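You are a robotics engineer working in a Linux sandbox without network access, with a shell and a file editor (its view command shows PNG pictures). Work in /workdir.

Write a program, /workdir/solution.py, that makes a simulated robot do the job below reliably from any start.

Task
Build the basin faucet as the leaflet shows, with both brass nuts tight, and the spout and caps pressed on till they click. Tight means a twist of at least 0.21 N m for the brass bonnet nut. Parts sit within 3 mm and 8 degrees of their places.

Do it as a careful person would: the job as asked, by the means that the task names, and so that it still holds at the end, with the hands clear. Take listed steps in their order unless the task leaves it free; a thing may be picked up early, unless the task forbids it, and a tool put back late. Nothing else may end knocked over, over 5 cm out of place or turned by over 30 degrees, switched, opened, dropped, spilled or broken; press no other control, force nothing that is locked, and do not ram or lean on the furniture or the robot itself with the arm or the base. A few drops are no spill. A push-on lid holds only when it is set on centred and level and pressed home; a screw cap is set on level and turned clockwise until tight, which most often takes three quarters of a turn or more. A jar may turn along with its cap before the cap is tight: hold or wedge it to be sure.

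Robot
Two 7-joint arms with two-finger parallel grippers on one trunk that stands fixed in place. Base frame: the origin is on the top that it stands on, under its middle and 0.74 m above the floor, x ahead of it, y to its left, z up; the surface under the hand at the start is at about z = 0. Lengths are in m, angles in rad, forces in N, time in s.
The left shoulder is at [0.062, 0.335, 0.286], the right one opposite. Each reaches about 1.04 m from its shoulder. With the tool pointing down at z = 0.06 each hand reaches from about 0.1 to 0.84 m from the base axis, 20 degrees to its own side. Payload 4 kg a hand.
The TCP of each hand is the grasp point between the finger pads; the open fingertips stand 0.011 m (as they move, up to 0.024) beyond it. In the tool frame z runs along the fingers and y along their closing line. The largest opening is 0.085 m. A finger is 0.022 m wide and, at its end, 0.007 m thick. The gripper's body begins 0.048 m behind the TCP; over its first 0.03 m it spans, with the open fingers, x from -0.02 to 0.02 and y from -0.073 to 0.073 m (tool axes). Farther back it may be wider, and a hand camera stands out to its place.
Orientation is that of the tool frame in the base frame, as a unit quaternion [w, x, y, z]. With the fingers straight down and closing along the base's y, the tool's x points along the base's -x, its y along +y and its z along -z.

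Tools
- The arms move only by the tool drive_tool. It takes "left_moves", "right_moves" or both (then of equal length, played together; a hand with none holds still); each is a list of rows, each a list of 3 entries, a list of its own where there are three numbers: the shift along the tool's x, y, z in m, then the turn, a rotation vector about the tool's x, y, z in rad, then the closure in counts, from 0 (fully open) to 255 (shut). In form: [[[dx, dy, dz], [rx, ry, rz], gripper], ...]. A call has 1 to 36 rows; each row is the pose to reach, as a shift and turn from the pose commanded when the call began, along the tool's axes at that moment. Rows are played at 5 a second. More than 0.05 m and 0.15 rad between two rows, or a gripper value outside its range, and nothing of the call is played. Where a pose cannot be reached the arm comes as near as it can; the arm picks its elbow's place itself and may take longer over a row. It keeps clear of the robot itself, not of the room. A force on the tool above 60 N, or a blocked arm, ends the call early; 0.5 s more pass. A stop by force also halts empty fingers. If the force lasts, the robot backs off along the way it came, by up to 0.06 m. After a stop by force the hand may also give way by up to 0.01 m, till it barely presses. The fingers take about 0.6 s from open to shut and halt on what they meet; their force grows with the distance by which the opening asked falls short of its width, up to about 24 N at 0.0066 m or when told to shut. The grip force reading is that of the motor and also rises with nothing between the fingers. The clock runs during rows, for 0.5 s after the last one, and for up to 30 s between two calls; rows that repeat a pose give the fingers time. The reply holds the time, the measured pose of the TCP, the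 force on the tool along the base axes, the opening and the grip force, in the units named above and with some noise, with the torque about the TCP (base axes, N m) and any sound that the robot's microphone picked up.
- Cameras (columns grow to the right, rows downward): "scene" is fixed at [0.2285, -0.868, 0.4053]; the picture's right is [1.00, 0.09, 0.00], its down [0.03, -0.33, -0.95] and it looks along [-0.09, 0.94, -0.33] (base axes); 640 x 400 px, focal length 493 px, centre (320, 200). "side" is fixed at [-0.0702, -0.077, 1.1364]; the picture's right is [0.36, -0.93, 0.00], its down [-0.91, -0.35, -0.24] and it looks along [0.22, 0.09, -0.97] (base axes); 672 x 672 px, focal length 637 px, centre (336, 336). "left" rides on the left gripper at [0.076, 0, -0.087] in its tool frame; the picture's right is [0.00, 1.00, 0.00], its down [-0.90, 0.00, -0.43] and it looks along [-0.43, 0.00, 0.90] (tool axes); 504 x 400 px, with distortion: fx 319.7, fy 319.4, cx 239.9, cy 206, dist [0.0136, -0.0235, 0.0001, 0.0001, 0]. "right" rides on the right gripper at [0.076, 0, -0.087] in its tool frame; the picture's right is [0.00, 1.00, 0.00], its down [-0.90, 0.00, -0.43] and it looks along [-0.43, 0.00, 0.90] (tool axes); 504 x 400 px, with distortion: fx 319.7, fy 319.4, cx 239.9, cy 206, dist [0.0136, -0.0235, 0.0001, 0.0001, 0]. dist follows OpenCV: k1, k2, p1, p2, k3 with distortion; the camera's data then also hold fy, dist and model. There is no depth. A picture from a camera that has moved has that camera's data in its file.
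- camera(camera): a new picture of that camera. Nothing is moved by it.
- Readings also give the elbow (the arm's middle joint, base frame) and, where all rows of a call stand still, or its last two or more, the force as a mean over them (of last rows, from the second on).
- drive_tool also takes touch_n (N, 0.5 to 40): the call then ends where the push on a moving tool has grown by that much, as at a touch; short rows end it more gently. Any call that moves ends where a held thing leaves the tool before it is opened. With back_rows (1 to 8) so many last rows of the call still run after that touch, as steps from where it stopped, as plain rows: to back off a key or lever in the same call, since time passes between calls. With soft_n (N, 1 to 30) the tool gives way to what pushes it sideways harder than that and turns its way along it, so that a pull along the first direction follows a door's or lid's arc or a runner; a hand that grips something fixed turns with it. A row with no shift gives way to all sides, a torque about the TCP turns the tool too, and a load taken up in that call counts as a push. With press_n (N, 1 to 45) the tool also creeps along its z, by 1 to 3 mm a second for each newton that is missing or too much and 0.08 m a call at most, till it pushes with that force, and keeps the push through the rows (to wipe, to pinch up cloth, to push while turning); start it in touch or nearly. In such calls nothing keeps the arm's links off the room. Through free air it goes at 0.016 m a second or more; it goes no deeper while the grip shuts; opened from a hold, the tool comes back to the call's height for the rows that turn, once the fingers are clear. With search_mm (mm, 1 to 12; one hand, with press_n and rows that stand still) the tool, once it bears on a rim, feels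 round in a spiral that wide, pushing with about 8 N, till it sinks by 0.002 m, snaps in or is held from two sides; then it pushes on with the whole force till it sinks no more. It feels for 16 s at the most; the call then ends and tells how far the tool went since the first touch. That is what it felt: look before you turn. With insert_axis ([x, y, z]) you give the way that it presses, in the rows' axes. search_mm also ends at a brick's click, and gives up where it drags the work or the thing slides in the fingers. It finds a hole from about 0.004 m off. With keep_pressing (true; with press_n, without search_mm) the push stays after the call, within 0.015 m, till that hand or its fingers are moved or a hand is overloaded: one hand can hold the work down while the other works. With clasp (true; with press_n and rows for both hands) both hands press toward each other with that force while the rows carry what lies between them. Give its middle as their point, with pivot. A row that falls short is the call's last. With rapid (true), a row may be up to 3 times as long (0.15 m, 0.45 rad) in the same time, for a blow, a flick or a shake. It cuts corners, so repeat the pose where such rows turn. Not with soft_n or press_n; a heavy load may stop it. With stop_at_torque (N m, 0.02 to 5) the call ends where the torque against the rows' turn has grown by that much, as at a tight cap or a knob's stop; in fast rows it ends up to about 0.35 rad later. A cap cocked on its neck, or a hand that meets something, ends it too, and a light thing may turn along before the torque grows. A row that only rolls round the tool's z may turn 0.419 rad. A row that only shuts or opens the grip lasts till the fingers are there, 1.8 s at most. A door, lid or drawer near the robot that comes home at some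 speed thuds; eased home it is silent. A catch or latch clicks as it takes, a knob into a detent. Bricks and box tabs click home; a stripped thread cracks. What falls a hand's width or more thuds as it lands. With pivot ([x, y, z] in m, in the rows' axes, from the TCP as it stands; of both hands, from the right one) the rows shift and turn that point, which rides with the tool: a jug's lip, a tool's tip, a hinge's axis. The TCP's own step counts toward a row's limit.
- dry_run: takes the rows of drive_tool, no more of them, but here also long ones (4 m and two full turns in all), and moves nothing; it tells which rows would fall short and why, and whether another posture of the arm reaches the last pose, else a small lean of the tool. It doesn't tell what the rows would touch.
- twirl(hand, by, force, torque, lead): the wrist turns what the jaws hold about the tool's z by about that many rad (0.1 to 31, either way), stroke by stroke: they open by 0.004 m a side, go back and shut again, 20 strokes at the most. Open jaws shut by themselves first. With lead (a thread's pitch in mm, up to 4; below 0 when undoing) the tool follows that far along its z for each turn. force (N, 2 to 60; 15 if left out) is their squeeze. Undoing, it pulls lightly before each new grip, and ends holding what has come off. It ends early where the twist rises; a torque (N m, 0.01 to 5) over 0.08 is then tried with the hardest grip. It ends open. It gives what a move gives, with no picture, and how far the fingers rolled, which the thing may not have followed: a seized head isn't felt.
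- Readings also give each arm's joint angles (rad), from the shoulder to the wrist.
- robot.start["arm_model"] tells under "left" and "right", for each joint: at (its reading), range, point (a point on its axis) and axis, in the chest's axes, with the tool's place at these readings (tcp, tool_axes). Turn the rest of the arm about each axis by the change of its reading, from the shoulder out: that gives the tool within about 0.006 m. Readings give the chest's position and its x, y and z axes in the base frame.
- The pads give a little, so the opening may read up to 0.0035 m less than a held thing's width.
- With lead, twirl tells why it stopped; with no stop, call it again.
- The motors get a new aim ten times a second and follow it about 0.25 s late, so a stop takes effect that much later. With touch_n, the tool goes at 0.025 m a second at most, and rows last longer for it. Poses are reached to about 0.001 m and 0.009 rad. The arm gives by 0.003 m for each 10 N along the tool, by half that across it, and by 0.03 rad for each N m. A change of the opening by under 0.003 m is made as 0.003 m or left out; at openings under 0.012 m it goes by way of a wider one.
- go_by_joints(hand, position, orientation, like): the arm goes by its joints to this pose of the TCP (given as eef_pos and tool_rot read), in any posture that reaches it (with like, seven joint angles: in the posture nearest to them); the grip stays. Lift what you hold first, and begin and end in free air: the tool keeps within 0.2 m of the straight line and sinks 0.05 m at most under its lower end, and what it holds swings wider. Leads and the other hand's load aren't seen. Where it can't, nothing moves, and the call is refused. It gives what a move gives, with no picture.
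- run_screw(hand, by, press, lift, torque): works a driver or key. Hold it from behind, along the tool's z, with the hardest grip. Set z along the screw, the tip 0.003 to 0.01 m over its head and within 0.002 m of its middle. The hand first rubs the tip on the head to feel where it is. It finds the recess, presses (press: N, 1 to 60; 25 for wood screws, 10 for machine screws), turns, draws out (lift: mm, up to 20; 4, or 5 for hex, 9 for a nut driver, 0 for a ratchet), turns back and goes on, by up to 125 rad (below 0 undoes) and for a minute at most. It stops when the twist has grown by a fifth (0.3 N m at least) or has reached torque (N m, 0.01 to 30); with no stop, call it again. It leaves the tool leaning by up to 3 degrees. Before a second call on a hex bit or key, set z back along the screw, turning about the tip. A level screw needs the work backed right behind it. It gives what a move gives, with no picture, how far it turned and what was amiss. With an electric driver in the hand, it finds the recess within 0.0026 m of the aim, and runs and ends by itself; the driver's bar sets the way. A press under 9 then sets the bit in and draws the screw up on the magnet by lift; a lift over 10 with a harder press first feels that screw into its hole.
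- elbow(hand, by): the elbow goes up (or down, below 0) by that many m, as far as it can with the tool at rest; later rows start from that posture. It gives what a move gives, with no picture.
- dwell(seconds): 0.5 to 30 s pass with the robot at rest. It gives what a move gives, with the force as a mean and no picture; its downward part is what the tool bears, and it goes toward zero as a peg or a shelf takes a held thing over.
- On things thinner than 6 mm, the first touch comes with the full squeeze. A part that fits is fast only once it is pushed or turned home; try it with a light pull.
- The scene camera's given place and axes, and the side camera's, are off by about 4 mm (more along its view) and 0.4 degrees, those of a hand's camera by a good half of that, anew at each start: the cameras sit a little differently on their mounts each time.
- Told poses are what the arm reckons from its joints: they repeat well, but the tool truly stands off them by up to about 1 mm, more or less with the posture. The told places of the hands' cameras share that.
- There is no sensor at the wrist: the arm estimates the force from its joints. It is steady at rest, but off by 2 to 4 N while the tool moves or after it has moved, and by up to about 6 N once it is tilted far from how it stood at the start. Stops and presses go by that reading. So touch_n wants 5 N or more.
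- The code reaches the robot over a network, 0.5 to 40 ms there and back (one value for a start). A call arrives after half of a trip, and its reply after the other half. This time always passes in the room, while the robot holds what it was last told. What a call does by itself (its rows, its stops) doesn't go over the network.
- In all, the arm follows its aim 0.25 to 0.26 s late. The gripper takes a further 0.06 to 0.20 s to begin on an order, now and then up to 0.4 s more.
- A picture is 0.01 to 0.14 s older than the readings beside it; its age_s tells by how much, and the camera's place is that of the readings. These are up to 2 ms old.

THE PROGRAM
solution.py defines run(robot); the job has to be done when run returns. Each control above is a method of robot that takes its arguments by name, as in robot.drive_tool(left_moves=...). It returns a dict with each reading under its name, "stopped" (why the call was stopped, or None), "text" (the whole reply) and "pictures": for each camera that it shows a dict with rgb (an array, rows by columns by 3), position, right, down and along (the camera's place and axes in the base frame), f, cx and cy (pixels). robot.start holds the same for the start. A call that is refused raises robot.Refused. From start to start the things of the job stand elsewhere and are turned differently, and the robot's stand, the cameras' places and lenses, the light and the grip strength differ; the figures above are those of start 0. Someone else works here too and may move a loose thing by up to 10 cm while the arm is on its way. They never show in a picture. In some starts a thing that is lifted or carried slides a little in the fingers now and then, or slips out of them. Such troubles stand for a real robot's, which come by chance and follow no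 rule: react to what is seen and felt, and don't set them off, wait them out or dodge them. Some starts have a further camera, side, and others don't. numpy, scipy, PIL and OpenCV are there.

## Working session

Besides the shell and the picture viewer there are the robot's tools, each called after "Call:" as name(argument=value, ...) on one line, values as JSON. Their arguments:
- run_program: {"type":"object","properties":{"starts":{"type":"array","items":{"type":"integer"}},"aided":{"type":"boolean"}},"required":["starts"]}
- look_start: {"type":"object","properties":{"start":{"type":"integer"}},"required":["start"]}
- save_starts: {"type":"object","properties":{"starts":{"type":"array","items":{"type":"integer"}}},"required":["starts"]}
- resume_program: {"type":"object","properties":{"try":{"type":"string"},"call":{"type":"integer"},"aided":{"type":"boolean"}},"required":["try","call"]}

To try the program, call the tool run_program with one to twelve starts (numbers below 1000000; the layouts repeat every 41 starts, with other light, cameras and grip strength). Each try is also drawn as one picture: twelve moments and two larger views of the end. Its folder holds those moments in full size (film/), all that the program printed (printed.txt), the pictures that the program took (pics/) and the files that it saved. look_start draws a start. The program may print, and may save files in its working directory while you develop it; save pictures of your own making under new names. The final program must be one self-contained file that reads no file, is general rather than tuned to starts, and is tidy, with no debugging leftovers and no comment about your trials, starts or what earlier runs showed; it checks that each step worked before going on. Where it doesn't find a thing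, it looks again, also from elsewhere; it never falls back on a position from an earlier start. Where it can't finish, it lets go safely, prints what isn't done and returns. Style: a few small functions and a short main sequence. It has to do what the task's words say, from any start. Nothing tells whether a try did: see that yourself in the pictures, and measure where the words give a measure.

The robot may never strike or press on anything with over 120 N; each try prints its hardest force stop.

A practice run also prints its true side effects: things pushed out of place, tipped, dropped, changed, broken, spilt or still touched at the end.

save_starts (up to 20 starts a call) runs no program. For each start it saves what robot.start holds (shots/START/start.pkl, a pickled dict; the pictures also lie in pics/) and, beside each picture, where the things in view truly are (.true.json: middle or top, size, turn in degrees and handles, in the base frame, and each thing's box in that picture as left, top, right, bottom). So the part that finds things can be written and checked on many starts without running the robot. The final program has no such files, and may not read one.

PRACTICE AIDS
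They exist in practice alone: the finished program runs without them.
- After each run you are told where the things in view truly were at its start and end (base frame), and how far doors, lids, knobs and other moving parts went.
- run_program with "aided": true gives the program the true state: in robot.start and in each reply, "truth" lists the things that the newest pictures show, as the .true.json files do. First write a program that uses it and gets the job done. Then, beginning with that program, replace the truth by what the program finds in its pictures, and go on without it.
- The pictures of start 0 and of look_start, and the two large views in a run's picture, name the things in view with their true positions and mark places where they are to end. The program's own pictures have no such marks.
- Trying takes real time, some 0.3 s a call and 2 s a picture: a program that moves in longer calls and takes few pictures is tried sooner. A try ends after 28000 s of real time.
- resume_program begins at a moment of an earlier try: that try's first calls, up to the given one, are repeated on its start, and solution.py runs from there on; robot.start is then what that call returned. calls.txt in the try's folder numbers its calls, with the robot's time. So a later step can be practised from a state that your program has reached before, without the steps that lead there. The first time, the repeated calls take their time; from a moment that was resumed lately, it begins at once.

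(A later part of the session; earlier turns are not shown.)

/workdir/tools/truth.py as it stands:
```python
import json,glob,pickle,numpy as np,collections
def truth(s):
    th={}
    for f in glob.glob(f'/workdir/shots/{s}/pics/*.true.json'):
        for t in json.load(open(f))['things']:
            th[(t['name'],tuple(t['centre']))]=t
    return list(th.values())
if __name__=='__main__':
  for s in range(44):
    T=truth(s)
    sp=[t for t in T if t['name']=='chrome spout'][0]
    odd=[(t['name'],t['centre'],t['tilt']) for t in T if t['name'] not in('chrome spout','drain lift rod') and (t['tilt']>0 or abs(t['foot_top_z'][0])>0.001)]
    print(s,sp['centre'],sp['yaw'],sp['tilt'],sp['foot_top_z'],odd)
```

```bash
cd /workdir && cat src/e_finding.py src/f_planning.py
```

```text
# ---------------------------------------------------------------- finding things on the table

class Plan:
    """A rectangle of the table as seen from straight above, in square cells."""

    def __init__(self, low, high, cell):
        self.low, self.cell = np.array(low[:2]), cell
        self.size = np.rint((high[:2] - self.low) / cell).astype(int)

    def cells(self, points):
        return tuple(np.rint(np.clip((points[:, :2] - self.low) / self.cell, 0, self.size - 1)).astype(int).T)

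    def places(self, cells):
        return np.column_stack([self.low + self.cell * np.column_stack(cells), 0 * cells[0]])

    def widened(self, image, by):
        return cv2.dilate(image, cv2.getStructuringElement(cv2.MORPH_ELLIPSE, (2 * round(by / self.cell) + 1,) * 2))

    def drawn(self, view, image, height):
        """An image over a view, laid on the level plane at that height."""
        plane = [[0, self.cell, self.low[0]], [self.cell, 0, self.low[1]], [0, 0, height], [0, 0, 1]]
        return cv2.warpPerspective(np.uint8(image * view.clear), view.lens @ inverse(view.camera)[:3] @ plane,
                                   self.size[::-1].tolist(), flags=cv2.WARP_INVERSE_MAP | cv2.INTER_LINEAR)

    def share(self, views, paint, height):
        """How well a paint fits at that height, as a mean of the views."""
        total = sum(self.drawn(view, view.paints[..., PAINTS.index(paint)], height) / 255 for view in views)
        return np.float32(total / (0.25 + sum(self.drawn(view, 1, height) for view in views)))


ROOM = Plan((-0.2, -0.95), (1.2, 0.95), 2 * MM)
FAINT = 0.12  # the mark under which a sighting counts for nothing


def likely_poses(views, plan, shape, lay, yaws, count):
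    """Where a shape, laid so and turned by one of the yaws, fits the plan views best."""
    skin, normals, paints = skin_of(placed(shape, lay), 1.5 * MM)
    top = (normals[:, 2] > 0.5) & in_sight(placed(shape, lay), skin, 9 * Z)
    patches = {paint: skin[top & (paints == paint)] for paint in set(paints[top])}
    shares = {paint: plan.share(views, paint, patch[:, 2].mean()) for paint, patch in patches.items()}
    grounds = [worth * plan.share(views, paint, skin[top, 2].mean()) for paint, worth in GROUNDS.items() if paint not in paints]
    bulky = plan.widened(1 - plan.widened(np.uint8(grounds[0] > 0.5), 0.06), 0.065)
    half = np.full(2, plan.cell * (np.linalg.norm(skin[:, :2], axis=1).max() // plan.cell + 6))
    window, peaks = Plan(-half, half, plan.cell), []
    for yaw in yaws:
        fit, whole = 1, np.zeros(window.size, np.float32)
        for paint, patch in patches.items():
            stencil = 0 * whole
            stencil[window.cells(carry(pose(turn=yaw * Z), patch))] = 1
            fit, whole = fit * cv2.filter2D(shares[paint], -1, stencil / stencil.sum()), np.maximum(whole, stencil)
        ring = plan.widened(whole, 12 * MM) - plan.widened(whole, 3 * MM)
        fit *= cv2.filter2D(np.max(grounds, axis=0), -1, ring / ring.sum()) ** 2 * (1 - bulky)
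        cells = np.nonzero((fit >= cv2.dilate(fit, np.ones((15, 15)))) & (fit > max(0.005, fit.max() / 4)))
        peaks += [(fit, yaw, place) for fit, place in zip(fit[cells], plan.places(cells))]
    kept = []
    for _, yaw, place in sorted(peaks, key=lambda peak: -peak[0])[:200]:
        if all(np.linalg.norm(place - other) > 0.7 * half[0] or abs(wrapped(yaw - turned)) > 2 for turned, other in kept):
            kept.append((yaw, place))
    return [pose(place, yaw * Z) @ lay for yaw, place in kept[:count]]


def best_views(views, place, count=3):
    showing = [view for view in views if view.clear[view.cells(place)]]
    return sorted(showing, key=lambda view: np.linalg.norm(view.camera[:3, 3] - place))[:count]


def match(views, shape, T, slack, rounds, **sight):
    """The pose about T at which a shape fits best, found by ever closer tries, and its marks."""
    dice = np.random.default_rng(0)
    for scale in [*0.6 ** np.arange(rounds), 0]:
        changes = dice.normal(size=(160 if scale else 1, 6)) * scale @ slack
        sights = [Sight(view, placed(shape, T), **sight) for view in views]
        middle = np.mean([solid.frame[:3, 3] for solid in placed(shape, T)], axis=0)
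        moves = pose(middle) @ poses(changes[:, :3], changes[:, 3:]) @ pose(-middle)
        marks = sum((sight.rate(moves) * sight.share for sight in sights), 0 * changes[:, :3])
        best = changes[np.argsort(-marks.sum(axis=1))[:4]].mean(axis=0)
        T = nudged(pose(middle), best) @ pose(-middle) @ T
    return T, marks[0] / max(sum(sight.share for sight in sights), 0.6)


def resting(shape, turn):
    """The pose of a shape that is turned so and lies on the table, its middle over the origin."""
    skin = next(skin_of(placed(shape, pose(turn=turn)), 2 * MM))
    return pose(-np.array([*(skin.min(axis=0) + skin.max(axis=0))[:2] / 2, skin[:, 2].min()]), turn)


def lays_of(kind, fallen):
    """How a kind of thing may rest, as poses and yaws: as it is laid out, or else fallen."""
    if fallen or kind is SPOUT:
        return [(resting(kind.shape, turn), np.radians(ROUND)) for turn in SIDEWAYS[2:3 + (kind is SPOUT)]]
    return [(resting(kind.shape, 0 * Z), np.radians({RACK: range(0, 360, 10), STAND: ROUND, HANDLE: ROUND[:6]}.get(kind, [0])))]


def sighted(views, kind, T, reach=4):
    """The part that a thing of this kind near T turns out to be in the views, with its mark."""
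    views = best_views(views, T[:3, 3])
    lying = int(T[2, 2] < 0.95)
    spin = 25 if kind in CARTRIDGES and not lying else 7 * (lying or kind.spins is not ROUND)
    T = match(views, kind.shape, T, play((reach, reach, 5 * lying), (8 * lying, 8 * lying, spin)), 3 + 2 * lying)[0]
    T = refine(views, kind.shape, T, play((1, 1, lying), (lying, lying, spin / 4)), (2, 1.5))
    edges, paints, around = match(views, kind.shape, T, np.eye(6), 0)[1]
    return Part(kind, T, (edges + 0.3) * paints * around ** 2)


def overlap(a, b):
    """Whether much of one of two shapes lies within the other."""
    return any(inside(one, next(skin_of(other, 6 * MM)), 4 * MM).mean() > 0.4 for one, other in ((a, b), (b, a)))


def find_parts(views, plan, kinds, known, fallen=False):
    """The parts of these kinds that fit the views best and don't stand where known shapes do."""
    sightings = [sighted(views, kind, T) for kind in dict.fromkeys(kinds) for lay, yaws in lays_of(kind, fallen)
                 for T in likely_poses(views, plan, kind.shape, lay, yaws, 2 + 2 * kinds.count(kind))]
    places = []
    for part in sorted(sightings, key=lambda part: -part.mark):
        if part.mark > FAINT and not any(overlap(part.solids, shape) for shape in known):
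            near = [place for place in places if apart(place[0].pose, part.pose) < 0.2]
            same = next((place for place in near if overlap(part.solids, place[0].solids)), None)
            places.append([part]) if same is None else same.append(part)
    choices = [[next((part for part in place if part.kind is kind), Part(kind, None)) for place in places] for kind in kinds]
    worth = np.reshape([max(part.mark - FAINT, 0) for row in choices for part in row], (len(kinds), len(places)))
    return [choices[i][j] for i, j in zip(*linear_sum_assignment(-worth)) if worth[i, j]]


def find_body(views):
    """The body's pose, from its size, its edges and its red and blue dots, or None."""
    blobs = cv2.erode(np.uint8(ROOM.share(views, "table", 0.01) < 0.5), np.ones((29, 29)))
    _, labels, stats, _ = cv2.connectedComponentsWithStats(blobs)
    found = [(0.6, None)]
    for label in np.flatnonzero(abs(stats[:, cv2.CC_STAT_AREA] - 5000) < 4000):
        middle, sides, degrees = cv2.minAreaRect(ROOM.places(np.nonzero(labels == label))[:, :2].astype(np.float32))
        near = best_views(views, np.array([*middle, 0]))
        for yaw in np.radians(degrees + 90 * (sides[0] > sides[1]) + np.array([0, 180])):
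            T, marks = match(near, BODY, pose((*middle, 0), yaw * Z) @ pose(8 * MM * X), play((12, 12, 0), (0, 0, 4)), 5)
            found.append((marks[0] + match(near, DOTS, T, play((2, 2, 0), (0, 0, 0)), 1)[1][1], T))
    return max(found, key=lambda fit: fit[0])[1]


def carve(views, known, back):
    """How high other things than the known may stand on each cell: up to where a view sees the table behind.

    The leaflet leans the way of back, and what lies beyond the table's edge counts as wall.
    """
    def covered(height):
        return np.max([ROOM.drawn(view, view.paints[..., 0], height) for view in views], axis=0) < 150

    hidden = [np.uint8(view.silhouette([solid for shape in known for solid in shape], 4)) for view in views]
    explained, open_to_view = (np.max([ROOM.drawn(view, mask == wanted, 0) for view, mask in zip(views, hidden)], axis=0)
                               for wanted in (1, 0))
    ground = np.uint8(covered(3 * MM) & (explained <= open_to_view))
    leaflet = ROOM.widened(np.uint8(cv2.blur(ROOM.share(views, "chrome", 0.05), (41, 41)) > 0.5), 0.05)
    heights, standing = np.zeros(ROOM.size, np.float32), ground
    for height in np.arange(0.012, 0.3, 0.012):
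        heights[standing > 0] = height
        foot = np.roll(ground, np.rint(back[:2] * height / 1.45 / ROOM.cell).astype(int), axis=(0, 1))
        standing = standing & covered(height) & (foot | ~leaflet)
    _, labels, stats, _ = cv2.connectedComponentsWithStats(cv2.erode(1 - ground, np.ones((5, 5))))
    outline = cv2.convexHull(cv2.findNonZero(np.uint8(labels == 1 + stats[1:, cv2.CC_STAT_AREA].argmax())))
    heights[ROOM.widened(cv2.fillConvexPoly(0 * ground, outline, 1), 0.02) == 0] = 2
    heights[:ROOM.cells(np.zeros((1, 3)))[0][0]] = 0.1
    return heights


# ---------------------------------------------------------------- planning moves

STAND_OFF = pose(-0.09 * Z)  # from a grip to where the hand's camera looks at it
PLAY = 14 * MM  # by which the open fingers are wider than a part
HAND_POINTS = next(skin_of(HAND, 10 * MM))
LINK_RING = 0.045 * np.vstack([np.eye(3), -np.eye(3)])


@functools.cache
def finger_points(opening):
    points, normals, _ = skin_of(fingers(opening), 3 * MM)
    return points[normals[:, 2] > -0.5]


def relief(shapes):
    """The heights of some shapes over the cells of the room."""
    heights = np.zeros(ROOM.size, np.float32)
    rims = [next(edges_of([solid], 9 * Z, 2 * MM)) for shape in shapes for solid in shape]
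    for rim in sorted(rims, key=lambda rim: rim[:, 2].max()):
        cv2.fillConvexPoly(heights, cv2.convexHull(np.column_stack(ROOM.cells(rim)[::-1])), rim[:, 2].max())
    return heights


class Clearance:
    """What the arms have to keep clear of."""

    def __init__(self, bench, without=None):
        self.near = np.maximum(bench.other_things, relief(bench.shapes(without)))
        self.far = ROOM.widened(self.near, 12 * MM)

    @staticmethod
    def under(heights, points, margin):
        return np.count_nonzero(points[:, 2] < heights[ROOM.cells(points)] + margin)

    def allows(self, arm, angles, wide_points=np.empty((0, 3))):
        """Whether the hand, the arm and more points of the tool frame stay well clear in a posture."""
        tool, joints = arm.chain(angles)
        links = (np.linspace(joints[3], joints[5], 9)[:, None] + LINK_RING).reshape(-1, 3)
        return not self.under(self.far, np.vstack([carry(tool, HAND_POINTS), links, carry(tool, wide_points)]), 8 * MM)

    def cost(self, arm, tool, opening):
        """How awkward a pose of the hand is; infinite where it or the ways out of it aren't free."""
        points = carry(tool, finger_points(opening))
        if self.under(self.near, points, 0.8 * MM):
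            return np.inf
        postures = [arm.posture(T) for T in (tool, tool @ STAND_OFF, shifted(tool, 0.1 * Z))]
        if any(angles is None or not self.allows(arm, angles) for angles in postures):
            return np.inf
        strain = max(max(0.35 - arm.leeway(angles), 0.7 - abs(angles[3]), 0.25 - abs(angles[5]), 0) for angles in postures)
        crowding = self.under(self.far, points, 0.8 * MM) / 400
        return 1.5 * angle_between(tool[:3, 2], -Z) + strain + crowding + 0.01 * abs(postures[0] - arm.angles).sum()

    def grips(self, arm, kind, T, slant):
        """The free grips at a slant on a part at T, after their costs."""
        level = [grip for grip in grips_of(kind, slant) if abs((T @ grip)[2, 1]) < 0.14 and (T @ grip)[2, 2] < 0]
        costs = [self.cost(arm, T @ grip, kind.width * MM + PLAY) for grip in level]
        return [(cost, grip) for cost, grip in zip(costs, level) if cost < np.inf]


@functools.cache
def grips_of(kind, slant):
    """Poses of the tool in a part's frame that hold it at a slant (degrees) to its axis."""
    slant, width = np.radians(slant), kind.width * MM
    middle = (kind.tips + 11 * abs(np.sin(slant)) + 4 * np.cos(slant)) * MM
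    grips = [pose(middle * Z, spin * Z) @ pose(turn=(np.pi + slant) * Y) @ pose((4 * MM - fingertip(width)) * Z)
             for spin in np.radians(kind.spins)]
    points = np.vstack([finger_points(width + PLAY), HAND_POINTS])
    return [grip for grip in grips if not inside(kind.shape, carry(grip, points), 1.5 * MM).any()]


def slants(most):
    return sorted(range(-most, most + 1, 8), key=abs)


def cheapest(options, count=1):
    return sorted(options, key=lambda option: option[0])[:count]


@dataclass
class Way:
    """How a part is taken and where it goes: by which arm, held as which kind, in which grip."""
    arm: Arm
    kind: Kind
    grip: np.ndarray
    goal: np.ndarray
    then: "Way" = None  # how it is taken again there


def direct_way(bench, part, goal, most_slant):
    """The best way to take a part to the goal in one grip, or None."""
    clearance, best = Clearance(bench, part), (np.inf, None)
    for slant, arm in itertools.product(slants(most_slant), bench.arms):
        if 1.5 * abs(np.radians(slant)) < best[0]:
            for cost, grip in cheapest(clearance.grips(arm, part.kind, part.pose, slant)):
                for more, end in cheapest(clearance.grips(arm, part.kind, goal, slant)):
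                    best, = cheapest([best, (cost + more, Way(arm, part.kind, grip, goal @ end @ inverse(grip)))])
    return best[1]


def way_by_table(bench, part, goal):
    """A way to take a part to a free place on the table from which it can go to the goal, or None."""
    for place in free_places(bench, part):
        then = direct_way(bench, Part(part.kind, place), goal, part.kind.slant)
        way = then and direct_way(bench, part, place, 56)
        if way:
            return replace(way, then=then)


def way_by_both_hands(bench, part, goal):
    """A way to lift a part with one hand and to pass it to the other, which can take it to the goal; or None."""
    clearance, kind, low, options = Clearance(bench, part), part.kind, BY_THE_SIDE.get(part.kind, part.kind), []
    reaching = np.vstack([finger_points(kind.width * MM + PLAY), HAND_POINTS])
    for giver, taker in itertools.permutations(bench.arms):
        picks = [option for slant in range(0, 181, 9) for sign in (-1, 1) for option in clearance.grips(giver, low, part.pose, sign * slant)]
        puts = [option for slant in slants(kind.slant) for option in clearance.grips(taker, kind, goal, slant)]
        options += [(cost + more, giver, pick, taker, put)
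                    for (cost, pick), (more, put) in itertools.product(cheapest(picks, 12), cheapest(puts, 6))
                    if not inside(placed(HAND + fingers(low.width * MM + PLAY), pick), carry(put, reaching), 3 * MM).any()]
    for _, giver, pick, taker, put in cheapest(options, 12):
        for _, place in cheapest(meeting_places(clearance, giver, pick, taker, put)):
            return Way(giver, low, pick, place, Way(taker, kind, put, goal))


def meeting_places(clearance, giver, pick, taker, put):
    """Poses in the air, after their costs, where both hands can hold a part, each coming from its own side."""
    across = unit(put[:3, 2] - pick[:3, 2]) * giver.mirror[1]
    up = -unit(put[:3, 2] + pick[:3, 2] + 1e-3 * put[:3, 0])
    for x, z, pitch, yaw in itertools.product((0.36, 0.46), (0.25, 0.33), (0, -0.4, -0.8), (0, -0.4, 0.4)):
        place = pose((x, 0, z), yaw * Z) @ pose(turn=pitch * Y) @ inverse(pose_of_axes(0 * Z, np.cross(across, up), across, up))
        cost = clearance.cost(giver, place @ pick, FULL_OPENING) + clearance.cost(taker, place @ put, FULL_OPENING)
        if cost < np.inf:
            yield cost + abs(yaw), place


def choose_way(bench, part, goal):
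    indirect = way_by_table if part.pose[2, 2] > 0.7 else way_by_both_hands
    way = direct_way(bench, part, goal, part.kind.slant) or indirect(bench, part, goal)
    if way is None:
        raise Trouble(f"the {part.kind.name} can't be reached")
    return way


def travel(bench, arm, tool):
    """Takes a hand to a pose by the lowest free way, with the other one out of it if that is empty."""
    for other in bench.arms:
        if other is not arm and tool is not arm.rest and not other.load and apart(other.tool, other.rest) > 0.01:
            travel(bench, other, other.rest)
    clearance, points = Clearance(bench), finger_points(round(arm.opening, 3))[::5]
    if arm.load:
        points = np.vstack([points, next(skin_of(arm.load.solids, 6 * MM))])
    for rise, lift in sorted(itertools.product(np.arange(0, 0.3, 0.03), repeat=2), key=sum):
        first, last = shifted(arm.tool, lift * Z), shifted(tool, rise * Z)
        start, end = arm.posture(first) if lift else arm.angles, arm.posture(last)
        if start is None or end is None:
            continue
        way = np.linspace(start, end, int(abs(end - start).max() / 0.04) + 3)[1:-1]
        if all(clearance.allows(arm, angles, points) for angles in way[np.argsort(np.arange(len(way)) % 5)]):
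            if lift:
                arm.reach(first)
            arm.swing(last, end)
            return arm.reach(tool)
    raise Trouble(f"the {arm.side} arm has no free way")


def free_places(bench, part):
    """Poses on the bare table between the arms, the roomiest first."""
    room = cv2.distanceTransform(np.uint8(Clearance(bench, part).near == 0), cv2.DIST_L2, 5) * ROOM.cell
    places = np.array(list(itertools.product(np.arange(0.2, 0.62, 0.02), np.arange(-0.3, 0.31, 0.02), [0])))
    worth = np.minimum(room[ROOM.cells(places)], 0.06) - 0.1 * np.linalg.norm(places - 0.38 * X, axis=1)
    kept = []
    for place in places[np.argsort(-worth)[:120]]:
        if all(np.linalg.norm(place - other) > 0.07 for other in kept):
            kept.append(place)
    return [pose(place) for place in kept]
```

```bash
cd /workdir && cat src/g_bench.py src/h_job.py; cat dev/logwrap.py; cat tools/build.sh
```

```text
# ---------------------------------------------------------------- what is known of the table

SURVEY = [((0.38, 0.27), (0.16, 0.48), 85), ((0.45, 0.27), (0.45, 0.52), 85), ((0.57, 0.22), (0.70, 0.28), 85),
          ((0.57, 0.05), (0.78, 0.03), 85), ((0.53, 0.17), (0.42, 0.20), 45), ((0.38, 0.10), (0.22, 0.10), 85),
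          ((0.36, 0.19), (0.20, 0.22), 20)]  # eye, target and opening (mm), for the left arm


class Bench:
    """The arms, the body, the loose and the fitted parts, and the heights of all other things."""

    def __init__(self, robot):
        self.arms = [Arm(robot, side) for side in ("left", "right")]
        self.body, self.loose, self.fitted = None, [], []
        self.other_things, self.surveys = np.zeros(ROOM.size, np.float32), 0

    def fixed(self):
        body = [] if self.body is None else [placed(BODY, self.body)]
        return [POLE, *(arm.foot for arm in self.arms), *body, *(part.solids for part in self.fitted)]

    def shapes(self, without=None):
        return self.fixed() + [part.solids for part in self.loose if part is not without]

    def look_around(self):
        """Pictures of the whole table, each time from a little elsewhere."""
        aside = np.array([(0, 0, 0.52), (0.04, -0.03, 0.46), (-0.02, -0.02, 0.49)][self.surveys % 3])
        self.surveys += 1
        for arm, (eye, target, opening) in itertools.product(self.arms, SURVEY):
            try:
                arm.set_fingers(opening * MM)
                travel(self, arm, arm.aimed(((*eye, 0) + aside) * arm.mirror, (*target, 0) * arm.mirror, -Y))
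                yield arm.look()
            except (Trouble, arm.robot.Refused) as trouble:
                print("one view is left out:", trouble)

    def survey(self):
        """Finds the body, if need be, and all that is still loose."""
        views = list(self.look_around())
        if self.body is None:
            for arm in self.arms:
                calibrate_on_fingers(arm, [view for view in views if view.arm is arm])
            body = find_body(views)
            if body is None:
                raise Trouble("the faucet's body isn't seen")
            self.body = calibrate(self.arms, views, body)
        table = ROOM.places(np.nonzero(cv2.erode(ROOM.share(views, "table", 0), np.ones((15, 15))) > 0.5))
        plan = Plan(table.min(axis=0) - 0.03, table.max(axis=0) + 0.03, 3 * MM)
        wanted = [kind for kind, _ in STEPS[len(self.fitted):]]
        self.loose = find_parts(views, plan, [RACK, STAND, *(kind for kind in wanted if kind is not ROD)], self.fixed())
        self.loose += [Part(ROD, part.pose @ pose(5 * MM * Z)) for part in self.loose if part.kind is RACK]
        for part in self.loose:
            if part.kind in wanted:
                wanted.remove(part.kind)
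        self.loose += find_parts(views, plan, wanted, self.shapes(), fallen=True)
        self.other_things = carve(views, self.shapes(), -self.body[:3, 0])

    def loose_part(self, kind):
        """The best seen loose part of a kind."""
        if not any(part.kind is kind for part in self.loose):
            self.survey()
        parts = [part for part in self.loose if part.kind is kind]
        if not parts:
            raise Trouble(f"no {kind.name} is seen")
        return max(parts, key=lambda part: part.mark)

    def review(self, part, views):
        """Measures a loose part in close views, and seeks it there if it was moved."""
        seen = sighted(views, part.kind, part.pose)
        if seen.mark < max(0.2, part.mark / 2):
            plan = Plan(part.pose[:3, 3] - 0.2, part.pose[:3, 3] + 0.2, 2 * MM)
            seen = max([seen, *(found for fallen in (False, True) for found in find_parts(
                views, plan, [part.kind], self.shapes(part), fallen))], key=lambda found: found.mark)
        if seen.mark < 0.2:
            self.loose.remove(part)
            raise Trouble(f"the {part.kind.name} is no longer where it was")
        part.pose = seen.pose


# ---------------------------------------------------------------- handling parts

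def close_views(bench, arm, part):
    """A picture of a part from where the hand is, and two more from the sides if it lies flat."""
    views, tool = [arm.look()], arm.tool
    for side in (-1, 1) if part.pose[2, 2] < 0.95 else ():
        swung = nudged(part.pose, np.r_[0.03 * Z, 0.35 * side * unit(np.cross(tool[:3, 1], Z))]) @ inverse(part.pose) @ tool
        with contextlib.suppress(Trouble):
            travel(bench, arm, swung)
            views.append(arm.look())
    return views


def take(bench, part, goal):
    """Looks at a loose part and lifts it; gives the way on which it goes on."""
    for _ in range(4):
        way = choose_way(bench, part, goal)
        arm, planned, opening = way.arm, part.pose @ way.grip, way.kind.width * MM + PLAY
        travel(bench, arm, planned @ STAND_OFF)
        arm.set_fingers(opening)
        bench.review(part, close_views(bench, arm, part))
        tool = part.pose @ way.grip
        if alike(tool, planned, 8 * MM, 0.15) and Clearance(bench, part).cost(arm, tool, opening) < np.inf:
            break
    else:
        raise Trouble(f"the {part.kind.name} doesn't stay put")
    if not alike(arm.tool, planned @ STAND_OFF, 5 * MM, 0.05):
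        travel(bench, arm, tool @ STAND_OFF)
    grasp(arm, Part(way.kind, part.pose), way.grip)
    bench.loose.remove(part)
    arm.reach(shifted(arm.tool, 0.04 * Z), step=0.01)
    return way


def grasp(arm, part, grip):
    """Slides the open fingers over a part, shuts them on it and measures how it sits in them."""
    arm.reach(part.pose @ grip @ pose(-0.035 * Z))
    arm.reach(part.pose @ grip, step=0.005, touch_n=8)
    arm.set_fingers(part.kind.squeeze * MM)
    arm.load = Part(part.kind, inverse(arm.tool) @ part.pose)
    arm.load.pose[1, 3] = inverse(grip)[1, 3]
    feel_load(arm, arm.look(), play((1.5, 0.3, 0.3), (0.3, 0.5, 2), arm.tool))


def let_go(arm):
    """Opens the fingers and backs away along them."""
    arm.set_fingers(max(arm.opening, arm.load.kind.width * MM if arm.load else 0) + PLAY - 2 * MM)
    arm.load = None
    arm.move(arm.tool @ pose(-0.03 * Z), step=0.01)
    arm.move(arm.tool @ pose(-0.06 * Z))


def feel_load(arm, view, slack=play((0.4, 0.4, 1.5), (0.7, 0.7, 0.5))):
    """Measures how the part sits in the fingers."""
    load, pads = arm.load, view.tool @ pose((fingertip(arm.opening) - 6 * MM) * Z)
    shape = placed(load.kind.shape, inverse(pads) @ view.tool @ load.pose)
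    if abs(arm.opening / MM - load.kind.width) > 4.5:
        arm.load = None
        raise Trouble(f"the fingers don't hold the {load.kind.name}")
    found = refine([view], shape, pads, slack, held=True)
    load.pose = inverse(view.tool) @ found @ inverse(pads) @ view.tool @ load.pose


def body_in(bench, view, *others):
    """The body's pose as one view has it, with these parts and the fitted ones in the way."""
    screens = [solid for part in (*others, *bench.fitted) for solid in part.solids]
    return refine([view], BODY, bench.body, play((1.5, 1.5, 0.7), (0.1, 0.1, 0.3)), screens=screens)


def line_up(bench, arm, place):
    """Brings the held part to a pose given on the body, by what the camera sees of both; gives the body's pose."""
    for _ in range(4):
        view = arm.look()
        feel_load(arm, view)
        body = body_in(bench, view, Part(arm.load.kind, view.tool @ arm.load.pose))
        off = apart(view.tool @ arm.load.pose, body @ place)
        arm.move(body @ place @ inverse(arm.load.pose), step=0.004)
        if off < 0.5 * MM:
            break
    return body


def set_on(bench, arm, goal):
    """Lowers the held part to its goal on the body, as far as it goes without force."""
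    kind, place = arm.load.kind, inverse(bench.body) @ goal
    above = pose((kind.entry + 6 - kind.release) * MM * Z)
    travel(bench, arm, goal @ above @ inverse(arm.load.pose))

    def short():
        return (arm.tool @ arm.load.pose - goal)[2, 3] / MM - 4 * (kind in CAPS)

    def lower():
        arm.move(shifted(arm.tool, (goal - arm.tool @ arm.load.pose)[2, 3] * Z), step=0.003, touch_n=6)

    for attempt in range(4):
        goal = line_up(bench, arm, place @ above) @ place
        lower()
        if kind in CARTRIDGES and 2 < short() < 9:
            way_round = np.sign(arm.angles[6] * arm.signs[6])
            for _ in range(2):
                if short() > 2:
                    arm.move(nudged(goal, np.r_[0 * Z, 1.8 * way_round * Z]) @ inverse(goal) @ arm.tool, twist=0.06,
                             stop_at_torque=0.1, **arm.pushing(6))
        if short() > 2 and kind is not SEAT:
            arm.stay(1, search_mm=3, **arm.pushing(9))
            lower()
        if short() < 2:
            return
        arm.move(shifted(arm.tool, (goal @ above - arm.tool @ arm.load.pose)[2, 3] * Z), step=0.005)
    raise Trouble(f"the {kind.name} doesn't go on")


def set_down(bench, arm, goal):
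    """Stands the held part on the table."""
    part = Part(arm.load.kind, goal, 0.4)
    travel(bench, arm, shifted(goal, 0.025 * Z) @ inverse(arm.load.pose))
    feel_load(arm, arm.look())
    arm.move(shifted(goal, 0.01 * Z) @ inverse(arm.load.pose), step=0.005)
    arm.move(shifted(goal, -1 * MM * Z) @ inverse(arm.load.pose), step=0.002, touch_n=5)
    let_go(arm)
    bench.loose.append(part)
    return part


def hand_over(bench, giver, place, way):
    """Passes the held part to the other hand, at a place in the air."""
    travel(bench, giver, place @ inverse(giver.load.pose))
    near = giver.look()
    feel_load(giver, near)
    place = giver.tool @ giver.load.pose
    travel(bench, way.arm, place @ way.grip @ STAND_OFF)
    way.arm.set_fingers(way.kind.width * MM + PLAY)
    screens = placed(HAND + fingers(giver.opening), giver.tool)
    place = refine([near, way.arm.look()], way.kind.shape, place, play((1.5,) * 3, (2,) * 3), screens=screens)
    grasp(way.arm, Part(way.kind, place), way.grip)
    let_go(giver)
    travel(bench, giver, giver.rest)


def fetch(bench, kind, goal):
    """Gets a part into a hand that can take it to the goal; gives that way."""
    part = bench.loose_part(kind)
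    for _ in range(3):
        way = take(bench, part, goal)
        if way.then is None:
            return way
        if way.goal[2, 3] > 0.1:
            hand_over(bench, way.arm, way.goal, way.then)
            return way.then
        part = set_down(bench, way.arm, way.goal)
    raise Trouble(f"the {kind.name} can't be taken to its place")


def click_home(arm):
    for force in (10, 15, 20, 25):
        if not arm.clicked:
            arm.stay(6, **arm.pushing(force))
    if not arm.clicked:
        raise Trouble(f"the {arm.load.kind.name} didn't click")


def regrip(bench, part):
    """Takes a part on the body from straight above."""
    clearance = Clearance(bench, part)
    for _, arm, grip in cheapest((cost, arm, grip) for arm in bench.arms for cost, grip in clearance.grips(arm, part.kind, part.pose, 0)):
        travel(bench, arm, part.pose @ grip @ STAND_OFF)
        arm.set_fingers(part.kind.width * MM + PLAY)
        grasp(arm, Part(part.kind, body_in(bench, arm.look(), part) @ inverse(bench.body) @ part.pose), grip)
        return arm
    raise Trouble(f"the {part.kind.name} can't be reached from above")


def tighten(bench, arm, nut):
    if angle_between(arm.tool[:3, 2], -Z) > 0.05:
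        let_go(arm)
        arm = regrip(bench, nut)
    for torque in (0.3, 0.3, 0.3):
        reply = arm.read(arm.robot.twirl(hand=arm.side, by=30, force=20, torque=torque, lead=1.5))
        if "torque" in (reply["stopped"] or ""):
            break
    else:
        raise Trouble("the nut doesn't get tight")
    arm.read(arm.robot.twirl(hand=arm.side, by=1, force=20, torque=0.4, lead=1.5))
    return arm


def fit(bench, kind, spot):
    """One step of the leaflet."""
    way = fetch(bench, kind, bench.body @ pose(np.array([*spot, kind.release]) * MM))
    arm, part = way.arm, Part(kind, way.goal)
    arm.clicked = False
    set_on(bench, arm, way.goal)
    if kind is NUT:
        arm = tighten(bench, arm, part)
    elif kind in (SPOUT, *CAPS):
        click_home(arm)
    let_go(arm)
    part.pose = shifted(part.pose, (kind.home - kind.release) * MM * Z)
    check(bench, arm, part)
    bench.fitted.append(part)


def check(bench, arm, part):
    arm.look()


def make_safe(bench):
    """Leaves both hands empty and clear of the things."""
    for arm in bench.arms:
        if arm.load:
            kind = arm.load.kind
            arm.move(shifted(arm.tool, 0.05 * Z), step=0.01)
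            held = Part(kind, arm.tool @ arm.load.pose)
            with contextlib.suppress(Trouble):
                set_down(bench, arm, free_places(bench, None)[0] @ pose(turn=bearing(held.pose[:3, 0]) * Z))
        if arm.tool[2, 3] < 0.2:
            let_go(arm)


def run(robot):
    bench, troubles = Bench(robot), 0
    while len(bench.fitted) < len(STEPS) and troubles < 3:
        try:
            if bench.body is None:
                bench.survey()
            fit(bench, *STEPS[len(bench.fitted)])
            troubles = 0
        except (Trouble, robot.Refused) as trouble:
            print("trouble:", trouble)
            troubles += 1
            make_safe(bench)
    if len(bench.fitted) < len(STEPS):
        print("not done:", ", ".join(kind.name for kind, _ in STEPS[len(bench.fitted):]))


# ================================================================ DEV ONLY: logging
import pickle as _pk, time as _tm, traceback as _tb
np.set_printoptions(precision=1, suppress=True, linewidth=250)
_LOG = open('log.txt', 'w'); _ST = dict(depth=0, clock=0, call=0, truth=None, stack=[], bench=None); _VIEWS = []
_NAMES = {'rubber seat': 'seat', 'red valve cartridge': 'red cartridge', 'blue valve cartridge': 'blue cartridge', 'brass bonnet nut': 'nut', 'chrome valve cover': 'cover', 'nylon bushing': 'bushing', 'chrome spout collar': 'collar', 'chrome spout': 'spout', 'cross handle': 'handle', 'red index cap': 'red cap', 'blue index cap': 'blue cap', 'drain lift rod': 'rod'}
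def _log(*a):
    _LOG.write('%4d %6.1f ' % (_ST['call'], _ST['clock']) + ' ' * _ST['depth'] + ' '.join(map(str, a)) + '\n'); _LOG.flush()
def _err(part, T=None):
    T = part.pose if T is None else T
    pts = next(skin_of(placed(part.kind.shape, T), .002)); c = (pts.min(0) + pts.max(0)) / 2
    if part.kind.name != 'spout': c = carry(T, np.array([0, 0, (next(skin_of(part.kind.shape, .002))[:, 2].max()) / 2]))
    else: c = carry(T, np.array([.049, 0, .042]))
    ts = [t for t in _ST['truth'] or [] if _NAMES.get(t['name']) == part.kind.name]
    if not ts: return 'notruth'
    t = min(ts, key=lambda t: np.linalg.norm(t['centre'] - c))
    return 'true-est %s yaw %s/%.0f tilt %s/%.0f' % ((t['centre'] - c) * 1e3, t['yaw'], np.degrees(bearing(T[:3, 0])), t['tilt'], np.degrees(angle_between(T[:3, 2], Z)))
class _Robot:
    def __init__(s, r): s.r = r; s.start = r.start; s.Refused = r.Refused
    def __getattr__(s, name):
        def call(**k):
            _ST['call'] += 1
            try: r = getattr(s.r, name)(**k)
            except s.Refused as e:
                _log('REFUSED', name, str(e)[:300]); _ST['call'] -= 1; raise
            _ST['clock'] = r.get('clock', _ST['clock'])
            if name == 'camera': _ST['truth'] = r.get('truth'); _ST['pic'] = r['pictures'][k['camera']]; return r
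            side = k.get('hand') or ('left' if 'left_moves' in k else 'right' if 'right_moves' in k else None)
            if side:
                heard = [l for l in r['text'].split('\n') if 'heard' in l]
                rows = k.get(side + '_moves'); opt = {a: b for a, b in k.items() if a not in ('hand', 'position', 'orientation', 'like', 'insert_axis', side + '_moves')}
                miss = 'miss %.1f dq %.2f' % (np.linalg.norm(np.subtract(r[side + '_eef_pos'], k['position'])) * 1e3, np.abs(np.subtract(r[side + '_joint angles'], k['like'])).max()) if 'like' in k else ''
                _log('.', name[:5], side[0], len(rows) if rows else '', np.array(rows[-1][0]) * 1e3 if rows else '', opt or '', '->', np.array(r[side + '_eef_pos']) * 1e3, 'F', np.array(r[side + '_force']), 'o %.1f' % (r[side + '_opening'] * 1e3), miss,
                     *(['STOP:', r['stopped']] if r['stopped'] else []), *heard, *([r.get('fingers rolled'), r.get('strokes'), np.array(r[side + '_torque']) * 100] if name == 'twirl' or 'stop_at_torque' in k else []))
            return r
        return call
def _wrap(name, before=None, after=None, owner=None):
    f = getattr(owner, name) if owner else globals()[name]
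    def g(*a, **k):
        if before: _log(name, before(*a, **k))
        _ST['depth'] += 1; _ST['stack'].append(name); t = _tm.process_time()
        try: r = f(*a, **k)
        except Trouble as e: _log('TROUBLE in', name, e); raise
        finally: _ST['depth'] -= 1; _ST['stack'].pop()
        if after: _log(name + '=', after(r, *a, **k), 'cpu %.1f' % (_tm.process_time() - t))
        return r
    setattr(owner, name, g) if owner else globals().__setitem__(name, g)
def _p(p): return None if p is None else (p.kind.name, p.kind.width, p.pose.copy(), p.mark)
_look = Arm.look
def _look2(arm):
    v = _look(arm); b = _ST['bench']; pic = dict(_ST['pic']); rgb = pic.pop('rgb')
    _VIEWS.append(dict(call=_ST['call'], stack=list(_ST['stack']), pic=pic, tool=v.tool, opening=v.opening, side=arm.side, mount=arm.mount, tint=arm.table_tint, truth=_ST['truth'], load=_p(arm.load), step=len(b.fitted)))
    v.index = len(_VIEWS) - 1
    return v
Arm.look = _look2
_init = Bench.__init__
def _init2(s, robot): _init(s, robot); _ST['bench'] = s
Bench.__init__ = _init2
def _note(view, **k): _VIEWS[view.index].update(k); return 'v%d' % view.index
def _way(w): return None if w is None else '%s slant %.0f goal %s' % (w.arm.side, np.degrees(angle_between(w.grip[:3, 2], -Z)), w.goal[:3, 3] * 1e3) + (' THEN ' + _way(w.then) if w.then else '')
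def _surveyed(r, b):
    _ST.setdefault('surveys', []).append(dict(body=b.body, loose=[_p(p) for p in b.loose], other=b.other_things.astype(np.float16), mounts={a.side: a.mount for a in b.arms}))
    keep = _ST['truth']; _ST['truth'] = [t for v in _VIEWS[-14:] for t in v['truth'] or []]
    s = 'body %s yaw %.1f ' % (b.body[:3, 3] * 1e3, np.degrees(bearing(b.body[:3, 0]))) + ''.join('\n      %s %s %.2f %s' % (p.kind.name, p.pose[:3, 3] * 1e3, p.mark, _err(p)) for p in b.loose); _ST['truth'] = keep
    return s
_wrap('survey', lambda b: '', _surveyed, Bench)
_wrap('review', None, lambda r, b, p, vs: ' '.join(_note(v, part=_p(p)) for v in vs) + ' %s %s' % (p.pose[:3, 3] * 1e3, _err(p)), Bench)
_sighted = sighted
def sighted(*a, **k):
    r = _sighted(*a, **k)
    if _ST['stack'][-1:] == ['review']: _log('sighted', r.kind.name, r.pose[:3, 3] * 1e3, '%.2f' % r.mark)
    return r
_wrap('fit', lambda b, k, s: '=========== %d %s %s' % (len(b.fitted), k.name, s))
_wrap('choose_way', None, lambda r, *a: _way(r))
_wrap('feel_load', None, lambda r, arm, v, *a: _note(v, felt=_p(arm.load)) + ' %s %s %s' % (arm.load.pose[:3, 3] * 1e3, np.degrees(arm.load.pose[:2, 2]), _err(arm.load, v.tool @ arm.load.pose)))
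_wrap('body_in', None, lambda r, b, v, *a: _note(v, body=r) + ' %s %.2f' % ((r - b.body)[:3, 3] * 1e3, np.degrees(turn_of(inverse(b.body) @ r)[2])))
_wrap('check', None, lambda r, b, arm, p: _VIEWS[-1].update(part=_p(p)) or 'v%d %s' % (len(_VIEWS) - 1, _err(p)))
for _n in ('take', 'grasp', 'let_go', 'line_up', 'set_on', 'set_down', 'hand_over', 'click_home', 'regrip', 'tighten', 'make_safe'):
    if _n in globals(): _wrap(_n, lambda *a, **k: '')
_run = run
def run(robot):
    try: _run(_Robot(robot))
    except Exception: _log(_tb.format_exc()); print(_tb.format_exc()[-600:])
    finally:
        b = _ST['bench']; _log('END')
        _pk.dump(dict(views=_VIEWS, surveys=_ST.get('surveys'), start={k: v for k, v in robot.start.items() if k != 'pictures'}, told={a.side: a.told_mount for a in b.arms}, fitted=[_p(p) for p in b.fitted]), open('views.pkl', 'wb'))
#!/bin/bash
# build.sh [dev]
cd /workdir; cat src/*.py > solution.py
[ "$1" = dev ] && cat dev/logwrap.py >> solution.py
python -c "import ast;ast.parse(open('solution.py').read())" && wc -l solution.py
```

```bash
cd /workdir && cat dev/data.py; cat dev/q1.py; cat dev/p9.py; ls runs | head -80; ls dev
```

```text
import sys,pickle,glob,types,time,os
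sys.path[:0]=['/workdir/tools']
_src=''.join(open(f).read() for f in sorted(glob.glob('/workdir/src/*.py')))
open('/workdir/out/whole.py','w').write(_src); sys.path.insert(0,'/workdir/out')
from whole import *
import whole
from truth import truth
np.set_printoptions(precision=3,suppress=True,linewidth=220)
KINDS={k.name:k for k,_ in STEPS}
NAMES={'rubber seat':'seat','red valve cartridge':'red cartridge','blue valve cartridge':'blue cartridge','brass bonnet nut':'nut','chrome valve cover':'cover','nylon bushing':'bushing','chrome spout collar':'collar','chrome spout':'spout','cross handle':'handle','red index cap':'red cap','blue index cap':'blue cap','drain lift rod':'rod'}
STARTS=(44,47,48,49,54,55,57,60,65,68,72,76)
class Bot:
    def __init__(s,start): s.start=start
def survey_data(s,run='016'):
    D=pickle.load(open(f'/workdir/runs/{run}_start{s}/shots.pkl','rb')); st=dict(D['start']); st['pictures']={}
    for x in D['shots']:
        T=pose(st[x['side']+'_eef_pos'],Rotation.from_quat(np.roll(st[x['side']+'_tool_rot'],-1)).as_rotvec())@x['mount']
        st['pictures'][x['side']]=dict(position=T[:3,3],right=T[:3,0],down=T[:3,1],along=T[:3,2])
    arms={k:Arm(Bot(st),k) for k in('left','right')}; views=[]
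    for x in D['shots']:
        a=arms[x['side']]; a.opening=x['opening']; views.append(View(x['pic'],x['tool'],a))
    return arms,views
def true_parts(s):
    return [(NAMES[t['name']],pose([*t['centre'][:2],t['foot_top_z'][0]],(0,0,np.radians(t['yaw']))),t) for t in truth(s%41)]
def crop(v,P,half,k,marks=()):
    c=v.pixels(P); M=np.array([[k,0,half*k-c[0]*k],[0,k,half*k-c[1]*k]]); im=cv2.warpAffine(v.rgb[:,:,::-1],M,(int(2*half*k),)*2,flags=cv2.INTER_CUBIC)
    for sh,T in marks:
        eye=(inverse(T)@v.camera)[:3,3]; P,_=edges_of(sh,eye,0.0015); P=P[in_sight(sh,P,eye)]
        for u in (v.pixels(carry(T,P))@M[:,:2].T+M[:,2]+.5).astype(int):
            if 0<=u[0]<im.shape[1] and 0<=u[1]<im.shape[0]: im[u[1],u[0]]=(255,0,255)
    return im
def sheet(ims,n,name='a'):
    ims=list(ims)+[0*ims[0]]*(-len(ims)%n); cv2.imwrite(f'/workdir/out/{name}.png',np.vstack([np.hstack(ims[k:k+n]) for k in range(0,len(ims),n)]))
def calibrated(s):
    arms,views=survey_data(s); m,body=pickle.load(open(f'/workdir/out/cal{s}.pkl','rb'))
    for k in arms: arms[k].mount=m[k]
    return arms,[v for v in views if v.opening>0.08],body
from PIL import Image
ALLK={(k.name,k.width):k for k in [*KINDS.values(),*BY_THE_SIDE.values(),RACK,STAND]}
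def unp(p): return None if p is None else Part(ALLK.get((p[0],p[1])) or {**KINDS,'rack':RACK,'stand':STAND}[p[0]],p[2],p[3])
class Run:
    def __init__(s,name):
        s.dir=glob.glob(f'/workdir/runs/{name}')[0]; s.D=pickle.load(open(s.dir+'/views.pkl','rb')); s.V=s.D['views']; st=dict(s.D['start']); st['pictures']={}
        for side,m in s.D['told'].items():
            T=pose(st[side+'_eef_pos'],Rotation.from_quat(np.roll(st[side+'_tool_rot'],-1)).as_rotvec())@m
            st['pictures'][side]=dict(position=T[:3,3],right=T[:3,0],down=T[:3,1],along=T[:3,2])
        s.arms={k:Arm(Bot(st),k) for k in('left','right')}; s.sv=s.D['surveys']
        if s.sv:
            s.body=s.sv[0]['body']
            for k,a in s.arms.items(): a.mount=s.sv[0]['mounts'][k]
        s.fitted=[unp(p) for p in s.D['fitted']]
        s.files=sorted(glob.glob(s.dir+'/pics/*.png'),key=lambda f:int(os.path.basename(f).split('_')[0])); s.files=[f for f in s.files if not os.path.basename(f).startswith('000_')]
    def view(s,i):
        x=s.V[i]; a=s.arms[x['side']]; a.opening=x['opening']; a.table_tint=x['tint']
        v=View(dict(x['pic'],rgb=np.array(Image.open(s.files[i]).convert('RGB'))),x['tool'],a); v.x=x; return v
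    def truth(s,i,name): return [t for t in s.V[i]['truth'] or [] if NAMES.get(t['name'])==name]
def ba_run(name):
    R=Run(name); M=pickle.load(open('/workdir/out/ba.pkl','rb'))[1]
    for k,a in R.arms.items(): a.mount=M.get((name,k),a.mount)
    return R
def tpose(t): return pose([*t['centre'][:2],t['foot_top_z'][0]],(0,0,np.radians(t['yaw'])))
from data import *
R=Run(sys.argv[1]); print(len(R.V),len(R.files),R.files[:2]); ims=[]
for i in map(int,sys.argv[2:]):
    v=R.view(i); x=v.x; marks=[(BODY,x.get('body',R.body))]
    if x.get('felt'): p=unp(x['felt']); marks.append((p.kind.shape,v.tool@p.pose))
    marks.append((pad_marks(v.opening),v.tool))
    ims.append(crop(v,carry(v.tool,np.array([0,0,.035])),110,3,marks)); ims.append(crop(v,carry(v.tool,np.array([0,0,.035])),110,3))
sheet(ims,2)
from data import *
def bench(s,fresh=False):
    arms,views,body=calibrated(s)
    B=Bench.__new__(Bench); B.arms=list(arms.values()); B.body=body; B.loose=[]; B.fitted=[]; B.surveys=0
    if fresh:
        B.look_around=lambda:views; B.survey(); pickle.dump((B.loose,B.other_things),open(f'../out/found{s}.pkl','wb'))
    B.loose,B.other_things=pickle.load(open(f'../out/found{s}.pkl','rb'))
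    for p in B.loose: p.kind={**KINDS,'rack':RACK,'stand':STAND}[p.kind.name]
    return B
if __name__=='__main__':
  for s in (map(int,sys.argv[1:]) if sys.argv[1:] else STARTS):
    B=bench(s); body=B.body; out=[]; t0=time.time()
    for kind,spot in STEPS:
        ps=[p for p in B.loose if p.kind is kind]; goal=body@pose(np.array([*spot,kind.release])*MM)
        if not ps: out.append(kind.name+':NONE')
        else:
            p=ps[0]
            try:
                w=choose_way(B,p,goal); sl=np.degrees(angle_between((p.pose@w.grip)[:3,2],-Z))
                tag='' if not w.then else 'via' if w.goal[2,3]<.01 else f'>{w.goal[:3,3].round(2)}{np.degrees(angle_between(w.then.grip[:3,2],-Z)):.0f}'
                if sl>1 or tag: out.append(f'{kind.name}:{w.arm.side[0]}{sl:.0f}{tag}')
            except Trouble: out.append(f'{kind.name}:FAIL{p.pose[:2,3]}')
            B.loose.remove(p)
        B.fitted.append(Part(kind,body@pose(np.array([*spot,kind.home])*MM)))
    print(s,np.round([time.time()-t0]),*out)
002_start1
005_start0
006_start0
007_start0
008_start0
009_start12
009_start14
009_start40
010_start0
011_start0
012_start0
013_start0
014_start0
015_start0
016_start44
016_start47
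016_start48
016_start49
016_start54
016_start55
016_start57
016_start60
016_start65
016_start68
016_start72
016_start76
017_start0
017_start44
017_start57
017_start72
018_start0
ba.py
data.py
e1.py
e2.py
e3.py
e4.py
e5.py
e6.py
e7.py
e8.py
fitdim.py
lib0.py
lib1.py
logwrap.py
m1.py
m2.py
m3.py
m4.py
m5.py
measure.py
o1.py
o2.py
o3.py
o4.py
o5.py
p1.py
p10.py
p11.py
p2.py
p3.py
p4.py
p5.py
p6.py
p7.py
p8.py
p9.py
q1.py
q2.py
q3.py
q4.py
stub.py
x1.py
```

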